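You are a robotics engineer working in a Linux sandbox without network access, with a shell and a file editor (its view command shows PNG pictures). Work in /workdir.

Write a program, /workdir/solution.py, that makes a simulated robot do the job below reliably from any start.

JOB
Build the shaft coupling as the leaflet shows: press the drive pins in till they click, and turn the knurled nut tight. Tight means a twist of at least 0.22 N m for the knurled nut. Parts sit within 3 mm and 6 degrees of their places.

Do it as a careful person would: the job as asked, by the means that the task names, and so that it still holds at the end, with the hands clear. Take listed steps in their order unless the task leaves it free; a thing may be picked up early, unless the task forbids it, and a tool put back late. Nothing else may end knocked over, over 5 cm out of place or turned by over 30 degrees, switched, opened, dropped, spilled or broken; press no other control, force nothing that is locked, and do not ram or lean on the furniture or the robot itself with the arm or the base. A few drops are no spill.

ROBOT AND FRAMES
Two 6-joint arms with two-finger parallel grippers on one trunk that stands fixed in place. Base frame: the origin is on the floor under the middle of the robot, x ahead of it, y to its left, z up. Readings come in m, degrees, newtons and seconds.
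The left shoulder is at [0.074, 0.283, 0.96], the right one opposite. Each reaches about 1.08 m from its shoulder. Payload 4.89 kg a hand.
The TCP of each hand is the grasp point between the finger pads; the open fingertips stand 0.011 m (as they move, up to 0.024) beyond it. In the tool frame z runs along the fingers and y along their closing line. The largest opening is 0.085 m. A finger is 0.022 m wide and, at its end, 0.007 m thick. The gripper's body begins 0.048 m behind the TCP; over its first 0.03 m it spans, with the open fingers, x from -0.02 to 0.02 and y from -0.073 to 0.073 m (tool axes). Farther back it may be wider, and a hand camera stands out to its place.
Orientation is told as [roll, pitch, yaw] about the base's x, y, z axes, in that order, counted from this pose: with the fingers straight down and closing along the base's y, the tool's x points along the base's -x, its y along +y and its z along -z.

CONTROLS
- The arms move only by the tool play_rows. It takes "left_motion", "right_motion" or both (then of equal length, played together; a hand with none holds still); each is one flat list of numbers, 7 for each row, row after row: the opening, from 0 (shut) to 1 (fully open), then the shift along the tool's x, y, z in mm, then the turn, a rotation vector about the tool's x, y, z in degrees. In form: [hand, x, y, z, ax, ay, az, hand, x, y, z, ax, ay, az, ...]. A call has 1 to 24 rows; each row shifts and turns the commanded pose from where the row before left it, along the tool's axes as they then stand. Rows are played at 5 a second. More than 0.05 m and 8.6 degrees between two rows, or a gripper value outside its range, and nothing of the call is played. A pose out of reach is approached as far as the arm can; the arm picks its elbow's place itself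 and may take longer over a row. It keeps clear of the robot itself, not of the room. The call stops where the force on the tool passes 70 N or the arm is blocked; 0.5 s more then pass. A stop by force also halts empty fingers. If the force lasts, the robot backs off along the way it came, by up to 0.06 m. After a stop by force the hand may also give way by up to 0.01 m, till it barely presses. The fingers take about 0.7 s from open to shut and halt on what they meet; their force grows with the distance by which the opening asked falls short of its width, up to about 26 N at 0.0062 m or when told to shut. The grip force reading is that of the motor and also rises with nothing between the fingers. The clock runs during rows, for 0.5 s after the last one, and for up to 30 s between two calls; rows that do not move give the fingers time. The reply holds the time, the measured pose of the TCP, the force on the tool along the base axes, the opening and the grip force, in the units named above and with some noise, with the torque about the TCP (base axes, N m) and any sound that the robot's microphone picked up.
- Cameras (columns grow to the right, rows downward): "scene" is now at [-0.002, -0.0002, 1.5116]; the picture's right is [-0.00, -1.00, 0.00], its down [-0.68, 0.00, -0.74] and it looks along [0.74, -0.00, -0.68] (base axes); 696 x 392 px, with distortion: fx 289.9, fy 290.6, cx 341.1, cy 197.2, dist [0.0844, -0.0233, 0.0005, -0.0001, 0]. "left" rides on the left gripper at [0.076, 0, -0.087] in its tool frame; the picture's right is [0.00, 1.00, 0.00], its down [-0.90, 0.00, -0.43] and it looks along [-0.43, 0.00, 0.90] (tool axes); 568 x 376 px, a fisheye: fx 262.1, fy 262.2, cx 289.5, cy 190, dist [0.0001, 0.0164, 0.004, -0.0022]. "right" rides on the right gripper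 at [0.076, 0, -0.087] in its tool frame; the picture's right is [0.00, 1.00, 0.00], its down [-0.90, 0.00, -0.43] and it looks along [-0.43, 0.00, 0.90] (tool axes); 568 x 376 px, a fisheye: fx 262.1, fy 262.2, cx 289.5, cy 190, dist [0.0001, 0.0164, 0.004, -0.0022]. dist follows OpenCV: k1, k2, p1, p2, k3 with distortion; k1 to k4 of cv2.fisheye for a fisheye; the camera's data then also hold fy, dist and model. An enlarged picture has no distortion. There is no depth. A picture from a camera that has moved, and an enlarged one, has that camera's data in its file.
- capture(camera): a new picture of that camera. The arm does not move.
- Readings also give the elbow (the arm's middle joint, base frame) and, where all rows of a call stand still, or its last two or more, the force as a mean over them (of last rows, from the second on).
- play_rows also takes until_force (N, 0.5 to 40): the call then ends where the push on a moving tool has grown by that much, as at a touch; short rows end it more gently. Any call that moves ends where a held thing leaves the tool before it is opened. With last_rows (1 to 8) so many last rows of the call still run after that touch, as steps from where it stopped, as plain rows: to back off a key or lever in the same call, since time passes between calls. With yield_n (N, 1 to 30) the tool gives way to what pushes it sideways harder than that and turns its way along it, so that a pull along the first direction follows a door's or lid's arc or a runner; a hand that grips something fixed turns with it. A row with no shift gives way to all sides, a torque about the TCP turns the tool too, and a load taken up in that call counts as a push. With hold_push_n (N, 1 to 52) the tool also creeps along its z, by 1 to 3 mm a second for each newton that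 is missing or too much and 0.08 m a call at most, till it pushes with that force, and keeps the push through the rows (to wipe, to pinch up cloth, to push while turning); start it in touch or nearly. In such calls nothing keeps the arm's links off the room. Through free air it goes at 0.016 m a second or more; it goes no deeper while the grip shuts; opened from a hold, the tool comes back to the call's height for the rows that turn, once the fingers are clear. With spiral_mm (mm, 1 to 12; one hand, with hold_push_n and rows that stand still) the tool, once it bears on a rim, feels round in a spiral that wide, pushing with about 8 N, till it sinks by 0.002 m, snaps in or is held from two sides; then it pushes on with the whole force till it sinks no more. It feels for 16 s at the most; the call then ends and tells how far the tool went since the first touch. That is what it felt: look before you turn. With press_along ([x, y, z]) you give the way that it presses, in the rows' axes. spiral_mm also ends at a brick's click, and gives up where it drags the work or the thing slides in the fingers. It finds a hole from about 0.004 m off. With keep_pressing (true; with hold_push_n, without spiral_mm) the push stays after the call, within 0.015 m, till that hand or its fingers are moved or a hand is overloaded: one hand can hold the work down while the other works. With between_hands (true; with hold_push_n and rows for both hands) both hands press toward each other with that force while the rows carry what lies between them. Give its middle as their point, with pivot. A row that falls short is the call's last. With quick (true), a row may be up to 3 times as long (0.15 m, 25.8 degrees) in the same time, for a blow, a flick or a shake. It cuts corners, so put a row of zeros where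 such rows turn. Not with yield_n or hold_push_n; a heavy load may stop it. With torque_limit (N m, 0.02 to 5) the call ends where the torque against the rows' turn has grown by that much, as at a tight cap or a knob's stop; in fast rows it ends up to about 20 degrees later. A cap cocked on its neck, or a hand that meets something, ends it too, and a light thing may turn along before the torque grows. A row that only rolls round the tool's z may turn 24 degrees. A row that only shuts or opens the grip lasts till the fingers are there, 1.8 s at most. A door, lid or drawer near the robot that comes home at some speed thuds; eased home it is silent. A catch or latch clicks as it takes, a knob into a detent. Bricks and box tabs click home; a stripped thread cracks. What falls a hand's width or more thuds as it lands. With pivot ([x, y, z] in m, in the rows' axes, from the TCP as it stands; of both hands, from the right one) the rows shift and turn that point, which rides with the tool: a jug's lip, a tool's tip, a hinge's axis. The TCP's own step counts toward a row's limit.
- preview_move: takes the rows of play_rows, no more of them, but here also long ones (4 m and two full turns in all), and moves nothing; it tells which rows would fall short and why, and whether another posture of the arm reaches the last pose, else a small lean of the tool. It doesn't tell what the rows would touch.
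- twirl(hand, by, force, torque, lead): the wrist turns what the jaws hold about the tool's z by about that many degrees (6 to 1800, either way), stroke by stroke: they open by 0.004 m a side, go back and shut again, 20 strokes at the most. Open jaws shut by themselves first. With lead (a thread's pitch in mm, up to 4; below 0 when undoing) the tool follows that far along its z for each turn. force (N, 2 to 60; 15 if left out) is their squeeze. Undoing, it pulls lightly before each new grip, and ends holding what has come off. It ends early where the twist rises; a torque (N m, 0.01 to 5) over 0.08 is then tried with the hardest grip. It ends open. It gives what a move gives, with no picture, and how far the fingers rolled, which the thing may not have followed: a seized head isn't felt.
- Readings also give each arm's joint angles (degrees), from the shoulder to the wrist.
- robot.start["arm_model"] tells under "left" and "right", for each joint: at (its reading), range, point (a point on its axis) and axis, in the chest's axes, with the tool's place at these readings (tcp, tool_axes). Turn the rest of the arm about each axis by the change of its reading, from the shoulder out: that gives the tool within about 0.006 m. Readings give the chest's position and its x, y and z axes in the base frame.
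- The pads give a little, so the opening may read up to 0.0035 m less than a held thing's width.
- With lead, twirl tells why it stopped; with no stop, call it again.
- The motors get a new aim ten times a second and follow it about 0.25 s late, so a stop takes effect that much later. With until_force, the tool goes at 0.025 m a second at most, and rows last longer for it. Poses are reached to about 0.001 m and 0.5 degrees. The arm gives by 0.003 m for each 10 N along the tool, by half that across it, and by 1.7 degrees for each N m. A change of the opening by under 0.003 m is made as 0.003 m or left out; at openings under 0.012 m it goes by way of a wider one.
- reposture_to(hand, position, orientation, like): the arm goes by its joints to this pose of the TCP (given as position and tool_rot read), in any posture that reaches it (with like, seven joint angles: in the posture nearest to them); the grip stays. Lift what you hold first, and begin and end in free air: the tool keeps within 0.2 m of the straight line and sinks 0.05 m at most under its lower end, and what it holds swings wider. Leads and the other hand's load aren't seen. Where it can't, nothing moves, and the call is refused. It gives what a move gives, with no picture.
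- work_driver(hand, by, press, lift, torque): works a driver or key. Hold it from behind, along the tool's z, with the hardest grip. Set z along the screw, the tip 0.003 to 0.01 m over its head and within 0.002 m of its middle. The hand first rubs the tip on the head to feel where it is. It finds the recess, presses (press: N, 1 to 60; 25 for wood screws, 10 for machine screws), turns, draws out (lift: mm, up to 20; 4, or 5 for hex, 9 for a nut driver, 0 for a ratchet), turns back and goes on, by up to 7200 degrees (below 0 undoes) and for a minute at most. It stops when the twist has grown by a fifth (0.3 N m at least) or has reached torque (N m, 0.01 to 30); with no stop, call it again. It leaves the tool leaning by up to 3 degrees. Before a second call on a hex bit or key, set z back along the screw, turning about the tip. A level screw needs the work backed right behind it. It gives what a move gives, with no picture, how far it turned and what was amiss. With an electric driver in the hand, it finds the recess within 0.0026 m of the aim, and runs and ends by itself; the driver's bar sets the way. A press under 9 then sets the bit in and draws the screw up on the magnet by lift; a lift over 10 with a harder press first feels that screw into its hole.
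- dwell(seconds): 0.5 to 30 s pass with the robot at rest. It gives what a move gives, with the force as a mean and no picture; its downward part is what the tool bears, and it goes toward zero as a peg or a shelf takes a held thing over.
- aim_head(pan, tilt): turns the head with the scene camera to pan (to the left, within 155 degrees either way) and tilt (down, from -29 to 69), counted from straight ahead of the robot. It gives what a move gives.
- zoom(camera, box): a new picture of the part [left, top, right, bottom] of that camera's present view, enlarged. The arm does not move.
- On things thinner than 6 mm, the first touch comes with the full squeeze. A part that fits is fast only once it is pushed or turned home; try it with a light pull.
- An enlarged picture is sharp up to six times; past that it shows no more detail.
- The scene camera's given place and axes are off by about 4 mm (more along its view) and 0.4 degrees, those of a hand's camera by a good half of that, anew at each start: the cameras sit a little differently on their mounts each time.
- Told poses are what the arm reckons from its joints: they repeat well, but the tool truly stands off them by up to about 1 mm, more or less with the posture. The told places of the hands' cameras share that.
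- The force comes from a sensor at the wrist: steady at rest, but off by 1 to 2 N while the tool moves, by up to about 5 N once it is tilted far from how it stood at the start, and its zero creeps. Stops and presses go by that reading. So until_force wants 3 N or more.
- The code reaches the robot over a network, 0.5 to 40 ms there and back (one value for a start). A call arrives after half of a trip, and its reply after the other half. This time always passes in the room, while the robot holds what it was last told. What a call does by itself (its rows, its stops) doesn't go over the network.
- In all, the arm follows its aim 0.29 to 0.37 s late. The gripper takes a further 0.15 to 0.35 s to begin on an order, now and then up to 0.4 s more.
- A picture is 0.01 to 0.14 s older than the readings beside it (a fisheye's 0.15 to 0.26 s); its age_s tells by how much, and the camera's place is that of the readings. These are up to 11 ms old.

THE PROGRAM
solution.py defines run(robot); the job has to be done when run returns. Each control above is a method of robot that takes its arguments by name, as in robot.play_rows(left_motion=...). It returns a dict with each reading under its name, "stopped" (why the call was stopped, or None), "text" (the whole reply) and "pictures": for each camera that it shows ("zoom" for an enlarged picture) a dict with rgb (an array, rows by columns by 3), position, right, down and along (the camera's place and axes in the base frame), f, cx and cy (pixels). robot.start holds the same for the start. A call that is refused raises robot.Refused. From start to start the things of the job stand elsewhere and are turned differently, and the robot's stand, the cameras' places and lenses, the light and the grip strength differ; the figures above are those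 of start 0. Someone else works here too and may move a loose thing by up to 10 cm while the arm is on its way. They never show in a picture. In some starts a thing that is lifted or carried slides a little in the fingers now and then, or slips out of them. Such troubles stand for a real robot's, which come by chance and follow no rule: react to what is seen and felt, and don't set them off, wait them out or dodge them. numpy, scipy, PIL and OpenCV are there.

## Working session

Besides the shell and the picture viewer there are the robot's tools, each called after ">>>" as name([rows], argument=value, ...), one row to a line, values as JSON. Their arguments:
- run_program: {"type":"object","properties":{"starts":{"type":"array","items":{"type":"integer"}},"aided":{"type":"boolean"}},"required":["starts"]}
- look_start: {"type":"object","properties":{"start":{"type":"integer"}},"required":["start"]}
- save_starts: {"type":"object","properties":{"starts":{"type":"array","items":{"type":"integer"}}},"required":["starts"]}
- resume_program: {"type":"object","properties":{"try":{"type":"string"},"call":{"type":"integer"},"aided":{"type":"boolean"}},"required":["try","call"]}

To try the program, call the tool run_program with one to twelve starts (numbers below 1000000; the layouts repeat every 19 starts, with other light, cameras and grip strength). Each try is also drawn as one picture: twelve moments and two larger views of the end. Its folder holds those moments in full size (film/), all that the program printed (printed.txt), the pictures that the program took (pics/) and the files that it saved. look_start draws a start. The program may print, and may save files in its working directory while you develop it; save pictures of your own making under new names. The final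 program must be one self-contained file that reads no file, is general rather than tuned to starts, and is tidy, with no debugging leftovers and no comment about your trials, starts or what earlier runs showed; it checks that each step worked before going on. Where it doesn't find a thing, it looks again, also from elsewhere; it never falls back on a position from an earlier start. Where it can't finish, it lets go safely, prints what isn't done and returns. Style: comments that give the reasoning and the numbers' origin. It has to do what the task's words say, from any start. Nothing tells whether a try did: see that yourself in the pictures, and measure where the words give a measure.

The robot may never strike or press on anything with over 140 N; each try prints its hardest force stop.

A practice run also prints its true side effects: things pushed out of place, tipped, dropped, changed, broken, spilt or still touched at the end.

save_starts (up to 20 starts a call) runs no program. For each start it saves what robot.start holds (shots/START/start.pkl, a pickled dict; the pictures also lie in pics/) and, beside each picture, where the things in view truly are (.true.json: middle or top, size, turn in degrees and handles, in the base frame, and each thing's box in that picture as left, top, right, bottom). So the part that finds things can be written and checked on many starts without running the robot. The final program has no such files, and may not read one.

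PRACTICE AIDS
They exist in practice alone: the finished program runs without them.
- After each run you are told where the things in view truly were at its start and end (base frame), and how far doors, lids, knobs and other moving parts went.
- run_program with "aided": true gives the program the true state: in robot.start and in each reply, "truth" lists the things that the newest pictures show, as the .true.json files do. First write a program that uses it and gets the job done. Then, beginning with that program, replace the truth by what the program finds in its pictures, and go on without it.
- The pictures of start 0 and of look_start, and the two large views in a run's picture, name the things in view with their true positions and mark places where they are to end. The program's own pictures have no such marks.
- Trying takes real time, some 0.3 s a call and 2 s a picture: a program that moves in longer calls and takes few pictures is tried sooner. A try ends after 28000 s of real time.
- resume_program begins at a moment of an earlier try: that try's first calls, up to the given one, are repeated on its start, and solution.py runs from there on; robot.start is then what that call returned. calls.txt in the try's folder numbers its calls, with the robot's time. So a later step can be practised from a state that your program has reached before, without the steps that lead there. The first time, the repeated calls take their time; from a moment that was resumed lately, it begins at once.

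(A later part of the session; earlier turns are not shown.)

```bash
cd /workdir && cp solution.py tmp/solution_032.py && ls runs/032_start500 runs/032_start500/film; ls runs/032_start500/pics | tail -4; files=""; for n in $(seq 500 511); do f=$(ls runs/032_start$n/pics/*zoom*.png | sort -V | tail -1); files="$files $f"; grep -c twirl runs/032_start$n/calls.txt; done | tr '\n' ' '; for n in $(seq 500 511); do ls runs/032_start$n/pics/*zoom*.png | sort -V | tail -1; done > tmp/last.txt; cat mont.py; python3 mont.py tmp/ends032.png 4 0.55 $(cat tmp/last.txt)
```

```text
runs/032_start500:
calls.txt
film
film.png
pics
printed.txt
solution.py

runs/032_start500/film:
00_0s.png
01_37s.png
02_66s.png
03_111s.png
04_157s.png
05_222s.png
06_276s.png
07_384s.png
08_534s.png
09_699s.png
10_810s.png
11_923s.png
483_zoom.json
483_zoom.png
496_zoom.json
496_zoom.png
3 3 3 3 3 3 3 3 3 3 3 3 import sys, cv2, numpy as np
def mont(files,out,cols=2,scale=1.0):
    ims=[cv2.imread(f) if isinstance(f,str) else f for f in files]
    if scale!=1: ims=[cv2.resize(i,None,fx=scale,fy=scale,interpolation=cv2.INTER_AREA if scale<1 else cv2.INTER_CUBIC) for i in ims]
    h=max(i.shape[0] for i in ims); w=max(i.shape[1] for i in ims)
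    rows=(len(ims)+cols-1)//cols
    M=np.zeros((rows*h,cols*w,3),np.uint8)
    for k,i in enumerate(ims):
        M[(k//cols)*h:(k//cols)*h+i.shape[0],(k%cols)*w:(k%cols)*w+i.shape[1]]=i
    cv2.imwrite(out,M)
if __name__=='__main__':
    mont(sys.argv[4:],sys.argv[1],int(sys.argv[2]),float(sys.argv[3]))
```

View /workdir/tmp/ends032.png

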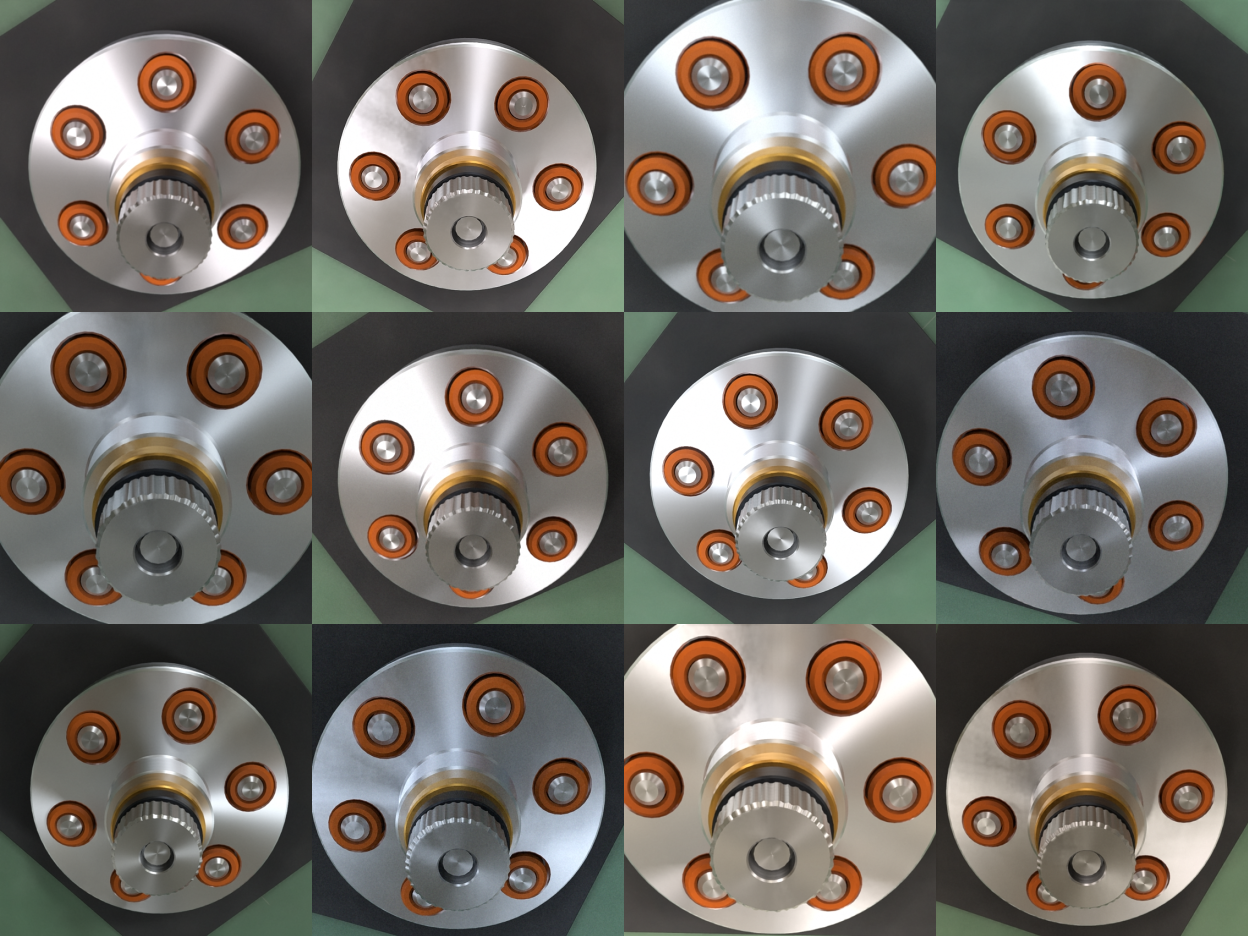

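>>> run_program(starts=[512,513,514,515,516,517,518])

```text
start 512: the program ran to its end; ended at 1034 s after 502 calls; force stops 0; side effects: none; picture: runs/033_start512/film.png
truly, at the start (base frame, m): rubber bush middle [0.687, 0.274, 0.751], turned -63.0 degrees; rubber bush middle [0.883, 0.381, 0.751], turned -60.0 degrees; rubber bush middle [0.683, 0.063, 0.751], turned 125.0 degrees; rubber bush middle [0.679, 0.154, 0.751], turned -92.0 degrees; rubber bush middle [0.777, 0.342, 0.751], turned -1.0 degrees; rubber bush middle [1.004, 0.277, 0.751], turned 15.0 degrees; spacer ring middle [0.824, -0.465, 0.745], turned 134.0 degrees; hub flange middle [0.855, -0.34, 0.758], turned 89.0 degrees; collared bush middle [0.684, -0.25, 0.759], turned 130.0 degrees; thick washer middle [0.877, -0.211, 0.744], turned 108.0 degrees; drive pin middle [0.903, 0.038, 0.764], turned 67.0 degrees; drive pin middle [0.768, 0.124, 0.76], turned 17.0 degrees; drive pin middle [0.948, -0.019, 0.76], turned -153.0 degrees; drive pin middle [0.711, 0.229, 0.76], turned -43.0 degrees; drive pin middle [0.85, 0.087, 0.747], turned -179.0 degrees; drive pin middle [0.755, 0.265, 0.76], turned -42.0 degrees
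truly, at the end (base frame, m): rubber bush middle [0.83, -0.094, 0.777], turned -53.0 degrees; rubber bush middle [0.792, -0.071, 0.777], turned -26.0 degrees; rubber bush middle [0.868, -0.028, 0.777], turned 126.0 degrees; rubber bush middle [0.868, -0.072, 0.777], turned 163.0 degrees; rubber bush middle [0.83, -0.005, 0.777], turned -7.0 degrees; rubber bush middle [0.792, -0.028, 0.777], turned -20.0 degrees; spacer ring middle [0.83, -0.05, 0.767], turned 106.0 degrees; hub flange middle [0.83, -0.049, 0.79], turned 90.0 degrees; collared bush middle [0.83, -0.05, 0.797], turned 148.0 degrees; thick washer middle [0.83, -0.05, 0.82], turned 122.0 degrees; drive pin middle [0.83, -0.006, 0.77], turned 19.0 degrees; drive pin middle [0.868, -0.072, 0.77], turned -28.0 degrees; drive pin middle [0.792, -0.072, 0.77], turned -153.0 degrees; drive pin middle [0.868, -0.028, 0.77], turned -73.0 degrees; drive pin middle [0.792, -0.028, 0.77], turned -5.0 degrees; drive pin middle [0.83, -0.094, 0.77], turned -72.0 degrees
A rubber bush is not where it was seen; looking round.
A rubber bush is not home; pushing it down.
The fingers have not got hold of the rubber bush; trying anew.
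The coupling is built, and its nut has been turned to 0.33 N m.

start 513: the program ran to its end; ended at 951 s after 442 calls; force stops 0; side effects: none; picture: runs/033_start513/film.png
truly, at the start (base frame, m): rubber bush middle [0.708, 0.232, 0.751], turned -13.0 degrees; rubber bush middle [0.882, 0.471, 0.751], turned 100.0 degrees; rubber bush middle [0.793, 0.24, 0.751], turned -136.0 degrees; rubber bush middle [0.905, 0.402, 0.751], turned -100.0 degrees; rubber bush middle [0.684, 0.124, 0.751], turned -50.0 degrees; rubber bush middle [0.926, 0.176, 0.751], turned -110.0 degrees; spacer ring middle [0.695, -0.272, 0.745], turned 81.0 degrees; hub flange middle [0.827, -0.13, 0.758], turned 56.0 degrees; collared bush middle [0.912, -0.392, 0.759], turned 72.0 degrees; thick washer middle [0.823, -0.253, 0.744], turned -12.0 degrees; drive pin middle [0.748, 0.258, 0.76], turned 146.0 degrees; drive pin middle [1.0, 0.255, 0.76], turned 68.0 degrees; drive pin middle [0.982, -0.002, 0.76], turned -76.0 degrees; drive pin middle [0.782, 0.191, 0.76], turned -46.0 degrees; drive pin middle [0.976, 0.175, 0.76], turned 54.0 degrees; drive pin middle [0.675, 0.361, 0.76], turned -145.0 degrees
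truly, at the end (base frame, m): rubber bush middle [0.868, 0.072, 0.777], turned -99.0 degrees; rubber bush middle [0.792, 0.028, 0.777], turned 71.0 degrees; rubber bush middle [0.83, 0.006, 0.777], turned -151.0 degrees; rubber bush middle [0.83, 0.094, 0.777], turned -84.0 degrees; rubber bush middle [0.868, 0.028, 0.777], turned -72.0 degrees; rubber bush middle [0.792, 0.072, 0.777], turned -161.0 degrees; spacer ring middle [0.83, 0.05, 0.767], turned 7.0 degrees; hub flange middle [0.83, 0.05, 0.79], turned 90.0 degrees; collared bush middle [0.83, 0.05, 0.797], turned 104.0 degrees; thick washer middle [0.83, 0.05, 0.82], turned 3.0 degrees; drive pin middle [0.868, 0.072, 0.77], turned -139.0 degrees; drive pin middle [0.792, 0.072, 0.77], turned 54.0 degrees; drive pin middle [0.83, 0.006, 0.77], turned -76.0 degrees; drive pin middle [0.868, 0.028, 0.77], turned -76.0 degrees; drive pin middle [0.792, 0.028, 0.77], turned 54.0 degrees; drive pin middle [0.83, 0.094, 0.77], turned 125.0 degrees
The coupling is built, and its nut has been turned to 0.33 N m.

start 514: the program ran to its end; ended at 853 s after 422 calls; force stops 0; side effects: none; picture: runs/033_start514/film.png
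truly, at the start (base frame, m): rubber bush middle [0.943, 0.178, 0.751], turned -158.0 degrees; rubber bush middle [0.648, -0.066, 0.751], turned -146.0 degrees; rubber bush middle [0.953, 0.045, 0.751], turned -54.0 degrees; rubber bush middle [0.642, 0.053, 0.751], turned 122.0 degrees; rubber bush middle [0.622, 0.223, 0.751], turned 119.0 degrees; rubber bush middle [0.727, 0.395, 0.751], turned -37.0 degrees; spacer ring middle [0.843, -0.323, 0.745], turned -91.0 degrees; hub flange middle [0.849, -0.204, 0.758], turned -21.0 degrees; collared bush middle [0.742, -0.418, 0.759], turned -158.0 degrees; thick washer middle [0.721, -0.257, 0.744], turned 48.0 degrees; drive pin middle [0.882, 0.133, 0.76], turned -134.0 degrees; drive pin middle [0.715, 0.09, 0.764], turned 13.0 degrees; drive pin middle [0.89, 0.069, 0.76], turned -128.0 degrees; drive pin middle [0.79, 0.429, 0.76], turned -141.0 degrees; drive pin middle [0.697, 0.254, 0.76], turned 94.0 degrees; knurled nut middle [0.69, -0.183, 0.748], turned 14.0 degrees
truly, at the end (base frame, m): rubber bush middle [0.742, -0.022, 0.777], turned -158.0 degrees; rubber bush middle [0.742, 0.022, 0.777], turned -117.0 degrees; rubber bush middle [0.78, 0.044, 0.777], turned -67.0 degrees; rubber bush middle [0.818, -0.022, 0.777], turned 119.0 degrees; rubber bush middle [0.78, -0.043, 0.777], turned 31.0 degrees; rubber bush middle [0.818, 0.022, 0.777], turned -67.0 degrees; spacer ring middle [0.781, 0.0, 0.767], turned -105.0 degrees; hub flange middle [0.78, 0.0, 0.79], turned -30.0 degrees; collared bush middle [0.78, 0.0, 0.797], turned -130.0 degrees; thick washer middle [0.779, 0.0, 0.82], turned 62.0 degrees; drive pin middle [0.742, 0.022, 0.77], turned -119.0 degrees; drive pin middle [0.818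, -0.022, 0.77], turned 12.0 degrees; drive pin middle [0.742, -0.022, 0.77], turned -143.0 degrees; drive pin middle [0.818, 0.022, 0.77], turned 142.0 degrees; drive pin middle [0.78, -0.044, 0.77], turned 173.0 degrees; drive pin middle [0.78, 0.044, 0.77], turned 79.0 degrees
The coupling is built, and its nut has been turned to 0.33 N m.

start 515: the program ran to its end; ended at 914 s after 446 calls; force stops 0; side effects: none; picture: runs/033_start515/film.png
truly, at the start (base frame, m): rubber bush middle [0.674, 0.058, 0.751], turned -47.0 degrees; rubber bush middle [0.991, 0.139, 0.751], turned -115.0 degrees; rubber bush middle [0.737, 0.077, 0.751], turned -88.0 degrees; rubber bush middle [0.809, 0.259, 0.751], turned -140.0 degrees; rubber bush middle [0.91, -0.108, 0.751], turned 87.0 degrees; rubber bush middle [0.912, 0.099, 0.751], turned 141.0 degrees; spacer ring middle [0.846, -0.425, 0.745], turned -58.0 degrees; hub flange middle [0.876, -0.275, 0.758], turned -99.0 degrees; collared bush middle [0.62, -0.136, 0.759], turned 57.0 degrees; thick washer middle [0.717, -0.363, 0.744], turned -26.0 degrees; drive pin middle [0.617, -0.069, 0.76], turned -82.0 degrees; drive pin middle [0.865, 0.253, 0.76], turned 107.0 degrees; drive pin middle [0.687, -0.217, 0.76], turned 60.0 degrees; drive pin middle [0.662, 0.242, 0.76], turned 71.0 degrees; drive pin middle [0.667, 0.337, 0.76], turned -112.0 degrees; knurled nut middle [0.908, -0.551, 0.748], turned -92.0 degrees
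truly, at the end (base frame, m): rubber bush middle [0.819, -0.122, 0.777], turned -139.0 degrees; rubber bush middle [0.742, -0.078, 0.777], turned -112.0 degrees; rubber bush middle [0.818, -0.078, 0.777], turned -142.0 degrees; rubber bush middle [0.742, -0.122, 0.777], turned -116.0 degrees; rubber bush middle [0.78, -0.144, 0.777], turned 149.0 degrees; rubber bush middle [0.78, -0.056, 0.777], turned 81.0 degrees; spacer ring middle [0.78, -0.1, 0.767], turned -16.0 degrees; hub flange middle [0.78, -0.1, 0.79], turned -90.0 degrees; collared bush middle [0.78, -0.1, 0.797], turned 56.0 degrees; thick washer middle [0.78, -0.101, 0.82], turned -12.0 degrees; drive pin middle [0.78, -0.144, 0.77], turned -51.0 degrees; drive pin middle [0.742, -0.078, 0.77], turned 124.0 degrees; drive pin middle [0.818, -0.122, 0.77], turned 120.0 degrees; drive pin middle [0.818, -0.078, 0.77], turned 40.0 degrees; drive pin middle [0.742, -0.122, 0.77], turned -27.0 degrees; drive pin middle [0.78, -0.056, 0.77], turned -157.0 degrees
A spacer ring has left the fingers; looking for it.
The coupling is built, and its nut has been turned to 0.33 N m.

start 516: the program ran to its end; ended at 1078 s after 539 calls; force stops 0; side effects: none; picture: runs/033_start516/film.png
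truly, at the start (base frame, m): rubber bush middle [0.689, 0.102, 0.751], turned 64.0 degrees; rubber bush middle [0.637, 0.031, 0.751], turned 65.0 degrees; rubber bush middle [0.881, 0.083, 0.751], turned -39.0 degrees; rubber bush middle [0.881, -0.03, 0.751], turned -155.0 degrees; rubber bush middle [0.642, -0.014, 0.751], turned 63.0 degrees; rubber bush middle [0.961, -0.111, 0.751], turned -150.0 degrees; spacer ring middle [0.73, -0.208, 0.745], turned 27.0 degrees; hub flange middle [0.874, -0.246, 0.758], turned -4.0 degrees; collared bush middle [0.746, -0.309, 0.759], turned -57.0 degrees; thick washer middle [0.666, -0.277, 0.744], turned 163.0 degrees; drive pin middle [0.93, -0.02, 0.76], turned -137.0 degrees; drive pin middle [0.913, 0.02, 0.748], turned 89.0 degrees; drive pin middle [0.956, 0.194, 0.76], turned 170.0 degrees; drive pin middle [0.914, 0.265, 0.76], turned -3.0 degrees; drive pin middle [0.779, 0.094, 0.747], turned 160.0 degrees; drive pin middle [0.743, 0.297, 0.76], turned 174.0 degrees
truly, at the end (base frame, m): rubber bush middle [0.78, -0.006, 0.777], turned 52.0 degrees; rubber bush middle [0.818, -0.028, 0.777], turned 90.0 degrees; rubber bush middle [0.742, -0.028, 0.777], turned 7.0 degrees; rubber bush middle [0.818, -0.072, 0.777], turned 173.0 degrees; rubber bush middle [0.742, -0.072, 0.777], turned 78.0 degrees; rubber bush middle [0.78, -0.094, 0.777], turned -150.0 degrees; spacer ring middle [0.78, -0.05, 0.767], turned 47.0 degrees; hub flange middle [0.78, -0.05, 0.79], turned -31.0 degrees; collared bush middle [0.78, -0.05, 0.797], turned -31.0 degrees; thick washer middle [0.78, -0.05, 0.82], turned 179.0 degrees; drive pin middle [0.78, -0.094, 0.77], turned -122.0 degrees; drive pin middle [0.742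, -0.072, 0.77], turned 138.0 degrees; drive pin middle [0.78, -0.006, 0.77], turned 131.0 degrees; drive pin middle [0.818, -0.072, 0.77], turned 73.0 degrees; drive pin middle [0.742, -0.028, 0.77], turned 25.0 degrees; drive pin middle [0.818, -0.028, 0.77], turned 84.0 degrees
The fingers have not got hold of the rubber bush; trying anew.
A collared bush has left the fingers; looking for it.
A knurled nut has left the fingers; looking for it.
A knurled nut has left the fingers; looking for it.
The coupling is built, and its nut has been turned to 0.33 N m.

start 517: the program ran to its end; ended at 870 s after 431 calls; force stops 0; side effects: none; picture: runs/033_start517/film.png
truly, at the start (base frame, m): rubber bush middle [0.926, 0.232, 0.751], turned 95.0 degrees; rubber bush middle [0.638, -0.046, 0.751], turned 137.0 degrees; rubber bush middle [0.618, 0.191, 0.751], turned 121.0 degrees; rubber bush middle [0.907, 0.138, 0.751], turned 137.0 degrees; rubber bush middle [0.822, 0.359, 0.751], turned -73.0 degrees; rubber bush middle [0.644, 0.371, 0.751], turned 136.0 degrees; spacer ring middle [0.659, -0.188, 0.745], turned -171.0 degrees; hub flange middle [0.862, -0.267, 0.758], turned 161.0 degrees; collared bush middle [0.827, -0.123, 0.759], turned -178.0 degrees; thick washer middle [0.643, -0.343, 0.744], turned 14.0 degrees; drive pin middle [0.878, 0.397, 0.76], turned -12.0 degrees; drive pin middle [0.708, 0.22, 0.76], turned 59.0 degrees; drive pin middle [0.939, 0.067, 0.76], turned 156.0 degrees; drive pin middle [0.95, 0.024, 0.76], turned -33.0 degrees; drive pin middle [0.731, 0.292, 0.76], turned 8.0 degrees; knurled nut middle [0.932, -0.42, 0.748], turned -179.0 degrees
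truly, at the end (base frame, m): rubber bush middle [0.78, 0.044, 0.777], turned 123.0 degrees; rubber bush middle [0.742, 0.022, 0.777], turned 138.0 degrees; rubber bush middle [0.78, -0.044, 0.777], turned 111.0 degrees; rubber bush middle [0.818, -0.022, 0.777], turned 142.0 degrees; rubber bush middle [0.818, 0.022, 0.777], turned -104.0 degrees; rubber bush middle [0.742, -0.022, 0.777], turned 104.0 degrees; spacer ring middle [0.78, 0.0, 0.767], turned -169.0 degrees; hub flange middle [0.781, 0.0, 0.79], turned -149.0 degrees; collared bush middle [0.78, 0.0, 0.797], turned -165.0 degrees; thick washer middle [0.78, 0.0, 0.82], turned 45.0 degrees; drive pin middle [0.742, 0.022, 0.77], turned -28.0 degrees; drive pin middle [0.818, 0.022, 0.77], turned 104.0 degrees; drive pin middle [0.78, 0.044, 0.77], turned 156.0 degrees; drive pin middle [0.78, -0.044, 0.77], turned 178.0 degrees; drive pin middle [0.742, -0.022, 0.77], turned -32.0 degrees; drive pin middle [0.818, -0.022, 0.77], turned -7.0 degrees
The coupling is built, and its nut has been turned to 0.33 N m.

start 518: the program ran to its end; ended at 896 s after 430 calls; force stops 0; side effects: none; picture: runs/033_start518/film.png
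truly, at the start (base frame, m): rubber bush middle [0.621, 0.007, 0.751], turned -76.0 degrees; rubber bush middle [0.62, 0.057, 0.751], turned -73.0 degrees; rubber bush middle [0.911, -0.046, 0.751], turned -106.0 degrees; rubber bush middle [0.815, 0.183, 0.751], turned 101.0 degrees; rubber bush middle [0.736, 0.322, 0.751], turned 130.0 degrees; rubber bush middle [0.932, 0.166, 0.751], turned -67.0 degrees; spacer ring middle [0.819, -0.368, 0.745], turned -157.0 degrees; hub flange middle [0.792, -0.188, 0.758], turned -108.0 degrees; collared bush middle [0.65, -0.252, 0.759], turned -53.0 degrees; thick washer middle [0.669, -0.331, 0.744], turned 92.0 degrees; drive pin middle [0.601, 0.184, 0.76], turned 88.0 degrees; drive pin middle [0.935, 0.1, 0.76], turned 46.0 degrees; drive pin middle [0.64, 0.232, 0.76], turned -91.0 degrees; drive pin middle [0.645, 0.429, 0.76], turned -165.0 degrees; drive pin middle [0.669, 0.022, 0.76], turned -82.0 degrees; drive pin middle [0.643, 0.379, 0.76], turned 162.0 degrees
truly, at the end (base frame, m): rubber bush middle [0.742, 0.028, 0.777], turned -34.0 degrees; rubber bush middle [0.818, 0.072, 0.777], turned -56.0 degrees; rubber bush middle [0.78, 0.006, 0.777], turned -103.0 degrees; rubber bush middle [0.78, 0.094, 0.777], turned 66.0 degrees; rubber bush middle [0.742, 0.072, 0.777], turned 120.0 degrees; rubber bush middle [0.818, 0.027, 0.777], turned -36.0 degrees; spacer ring middle [0.781, 0.05, 0.767], turned -158.0 degrees; hub flange middle [0.78, 0.05, 0.79], turned -90.0 degrees; collared bush middle [0.78, 0.05, 0.797], turned -35.0 degrees; thick washer middle [0.78, 0.05, 0.82], turned 122.0 degrees; drive pin middle [0.78, 0.094, 0.77], turned 133.0 degrees; drive pin middle [0.742, 0.072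, 0.77], turned 46.0 degrees; drive pin middle [0.742, 0.028, 0.77], turned -106.0 degrees; drive pin middle [0.818, 0.028, 0.77], turned 164.0 degrees; drive pin middle [0.78, 0.006, 0.77], turned -67.0 degrees; drive pin middle [0.818, 0.072, 0.77], turned 179.0 degrees
A rubber bush is not home; pushing it down.
The coupling is built, and its nut has been turned to 0.33 N m.
```

```bash
cd /workdir && for n in $(seq 512 518); do ls runs/033_start$n/pics/*zoom*.png | sort -V | tail -1; done > tmp/last.txt; python3 mont.py tmp/ends033.png 4 0.55 $(cat tmp/last.txt); cmp solution.py runs/033_start518/solution.py && cmp solution.py runs/032_start500/solution.py && echo same; cat runs/032_start5*/printed.txt runs/033_start5*/printed.txt | sort | uniq -c | sort -rn; python3 - <<'EOF'
import cv2
ims=[cv2.imread(f'/workdir/runs/{r}/film.png')[600:] for r in ('033_start516','032_start504')]
cv2.imwrite('/workdir/tmp/ends_big.png',cv2.vconcat(ims))
EOF
```

```text
same
     19 The coupling is built, and its nut has been turned to 0.33 N m.
      4 The fingers have not got hold of the rubber bush; trying anew.
      3 A rubber bush is not where it was seen; looking round.
      2 A spacer ring has left the fingers; looking for it.
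      2 A rubber bush is not home; pushing it down.
      2 A knurled nut has left the fingers; looking for it.
      2 A drive pin has left the fingers; looking for it.
      2 A collared bush has left the fingers; looking for it.
      1 A spacer ring is not where it was seen; looking round.
      1 A hub flange has left the fingers; looking for it.
      1 A collared bush is not where it was seen; looking round.
```

View /workdir/tmp/ends033.png

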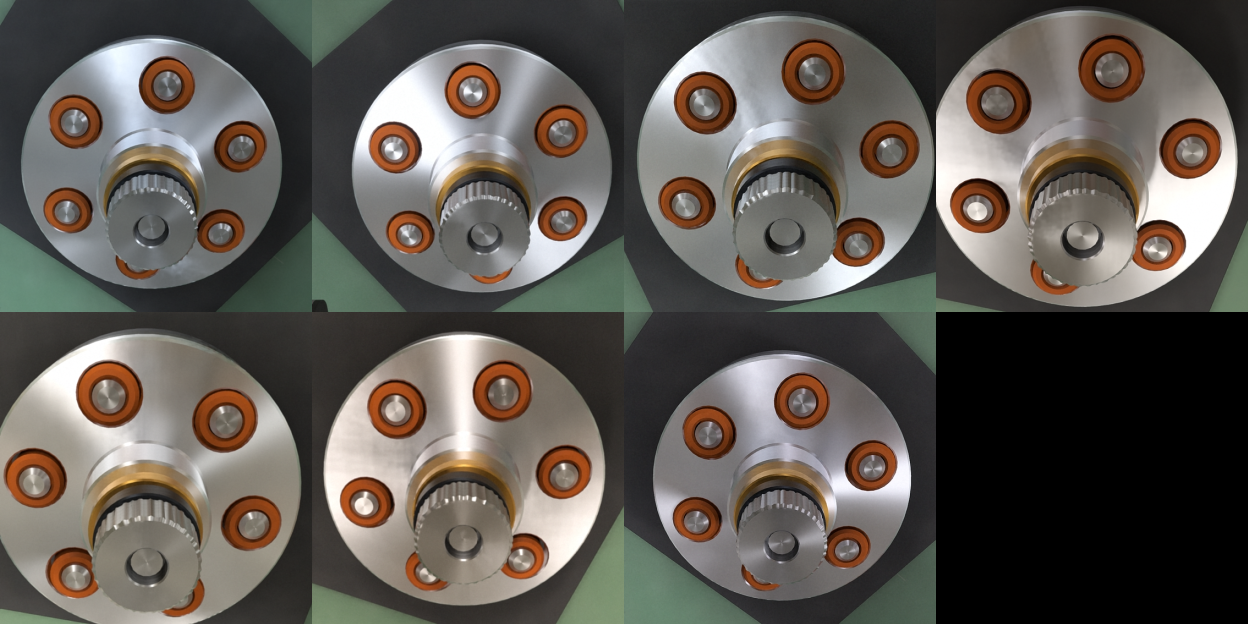

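View /workdir/tmp/ends_big.png

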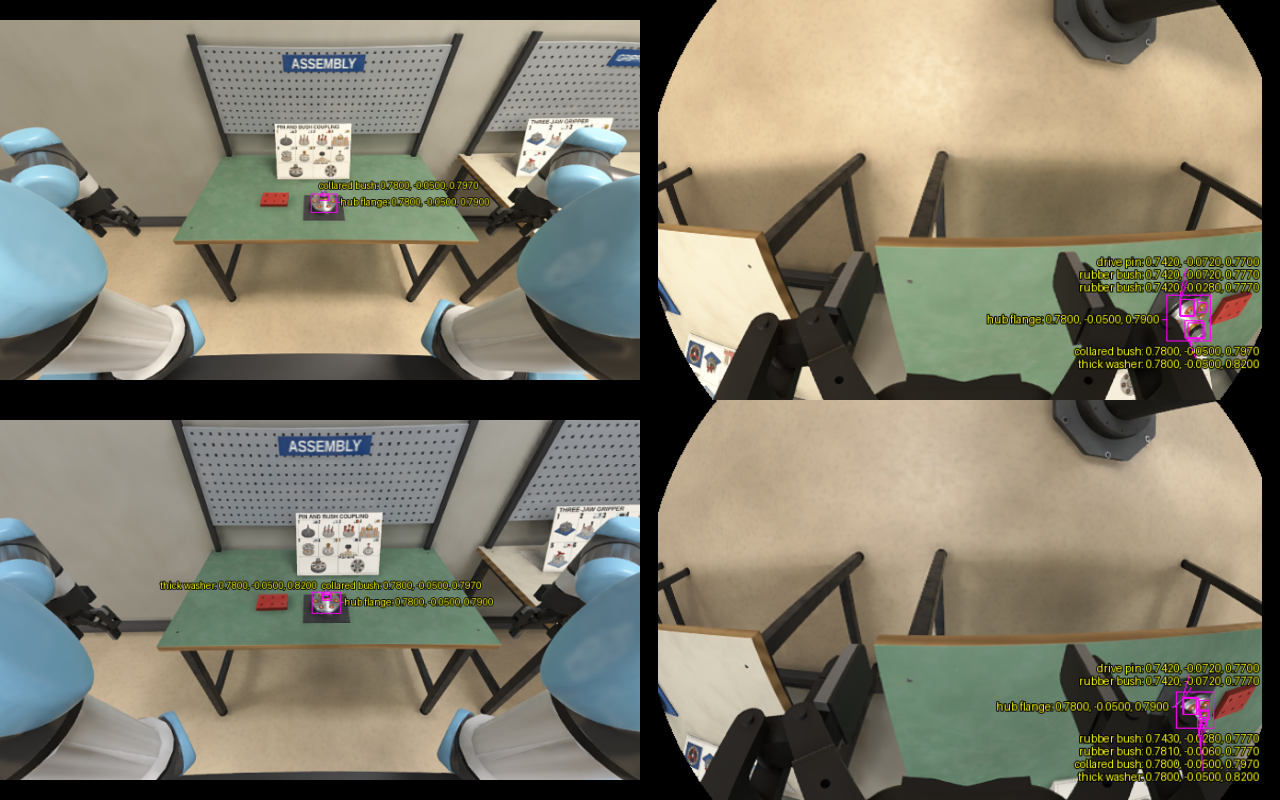

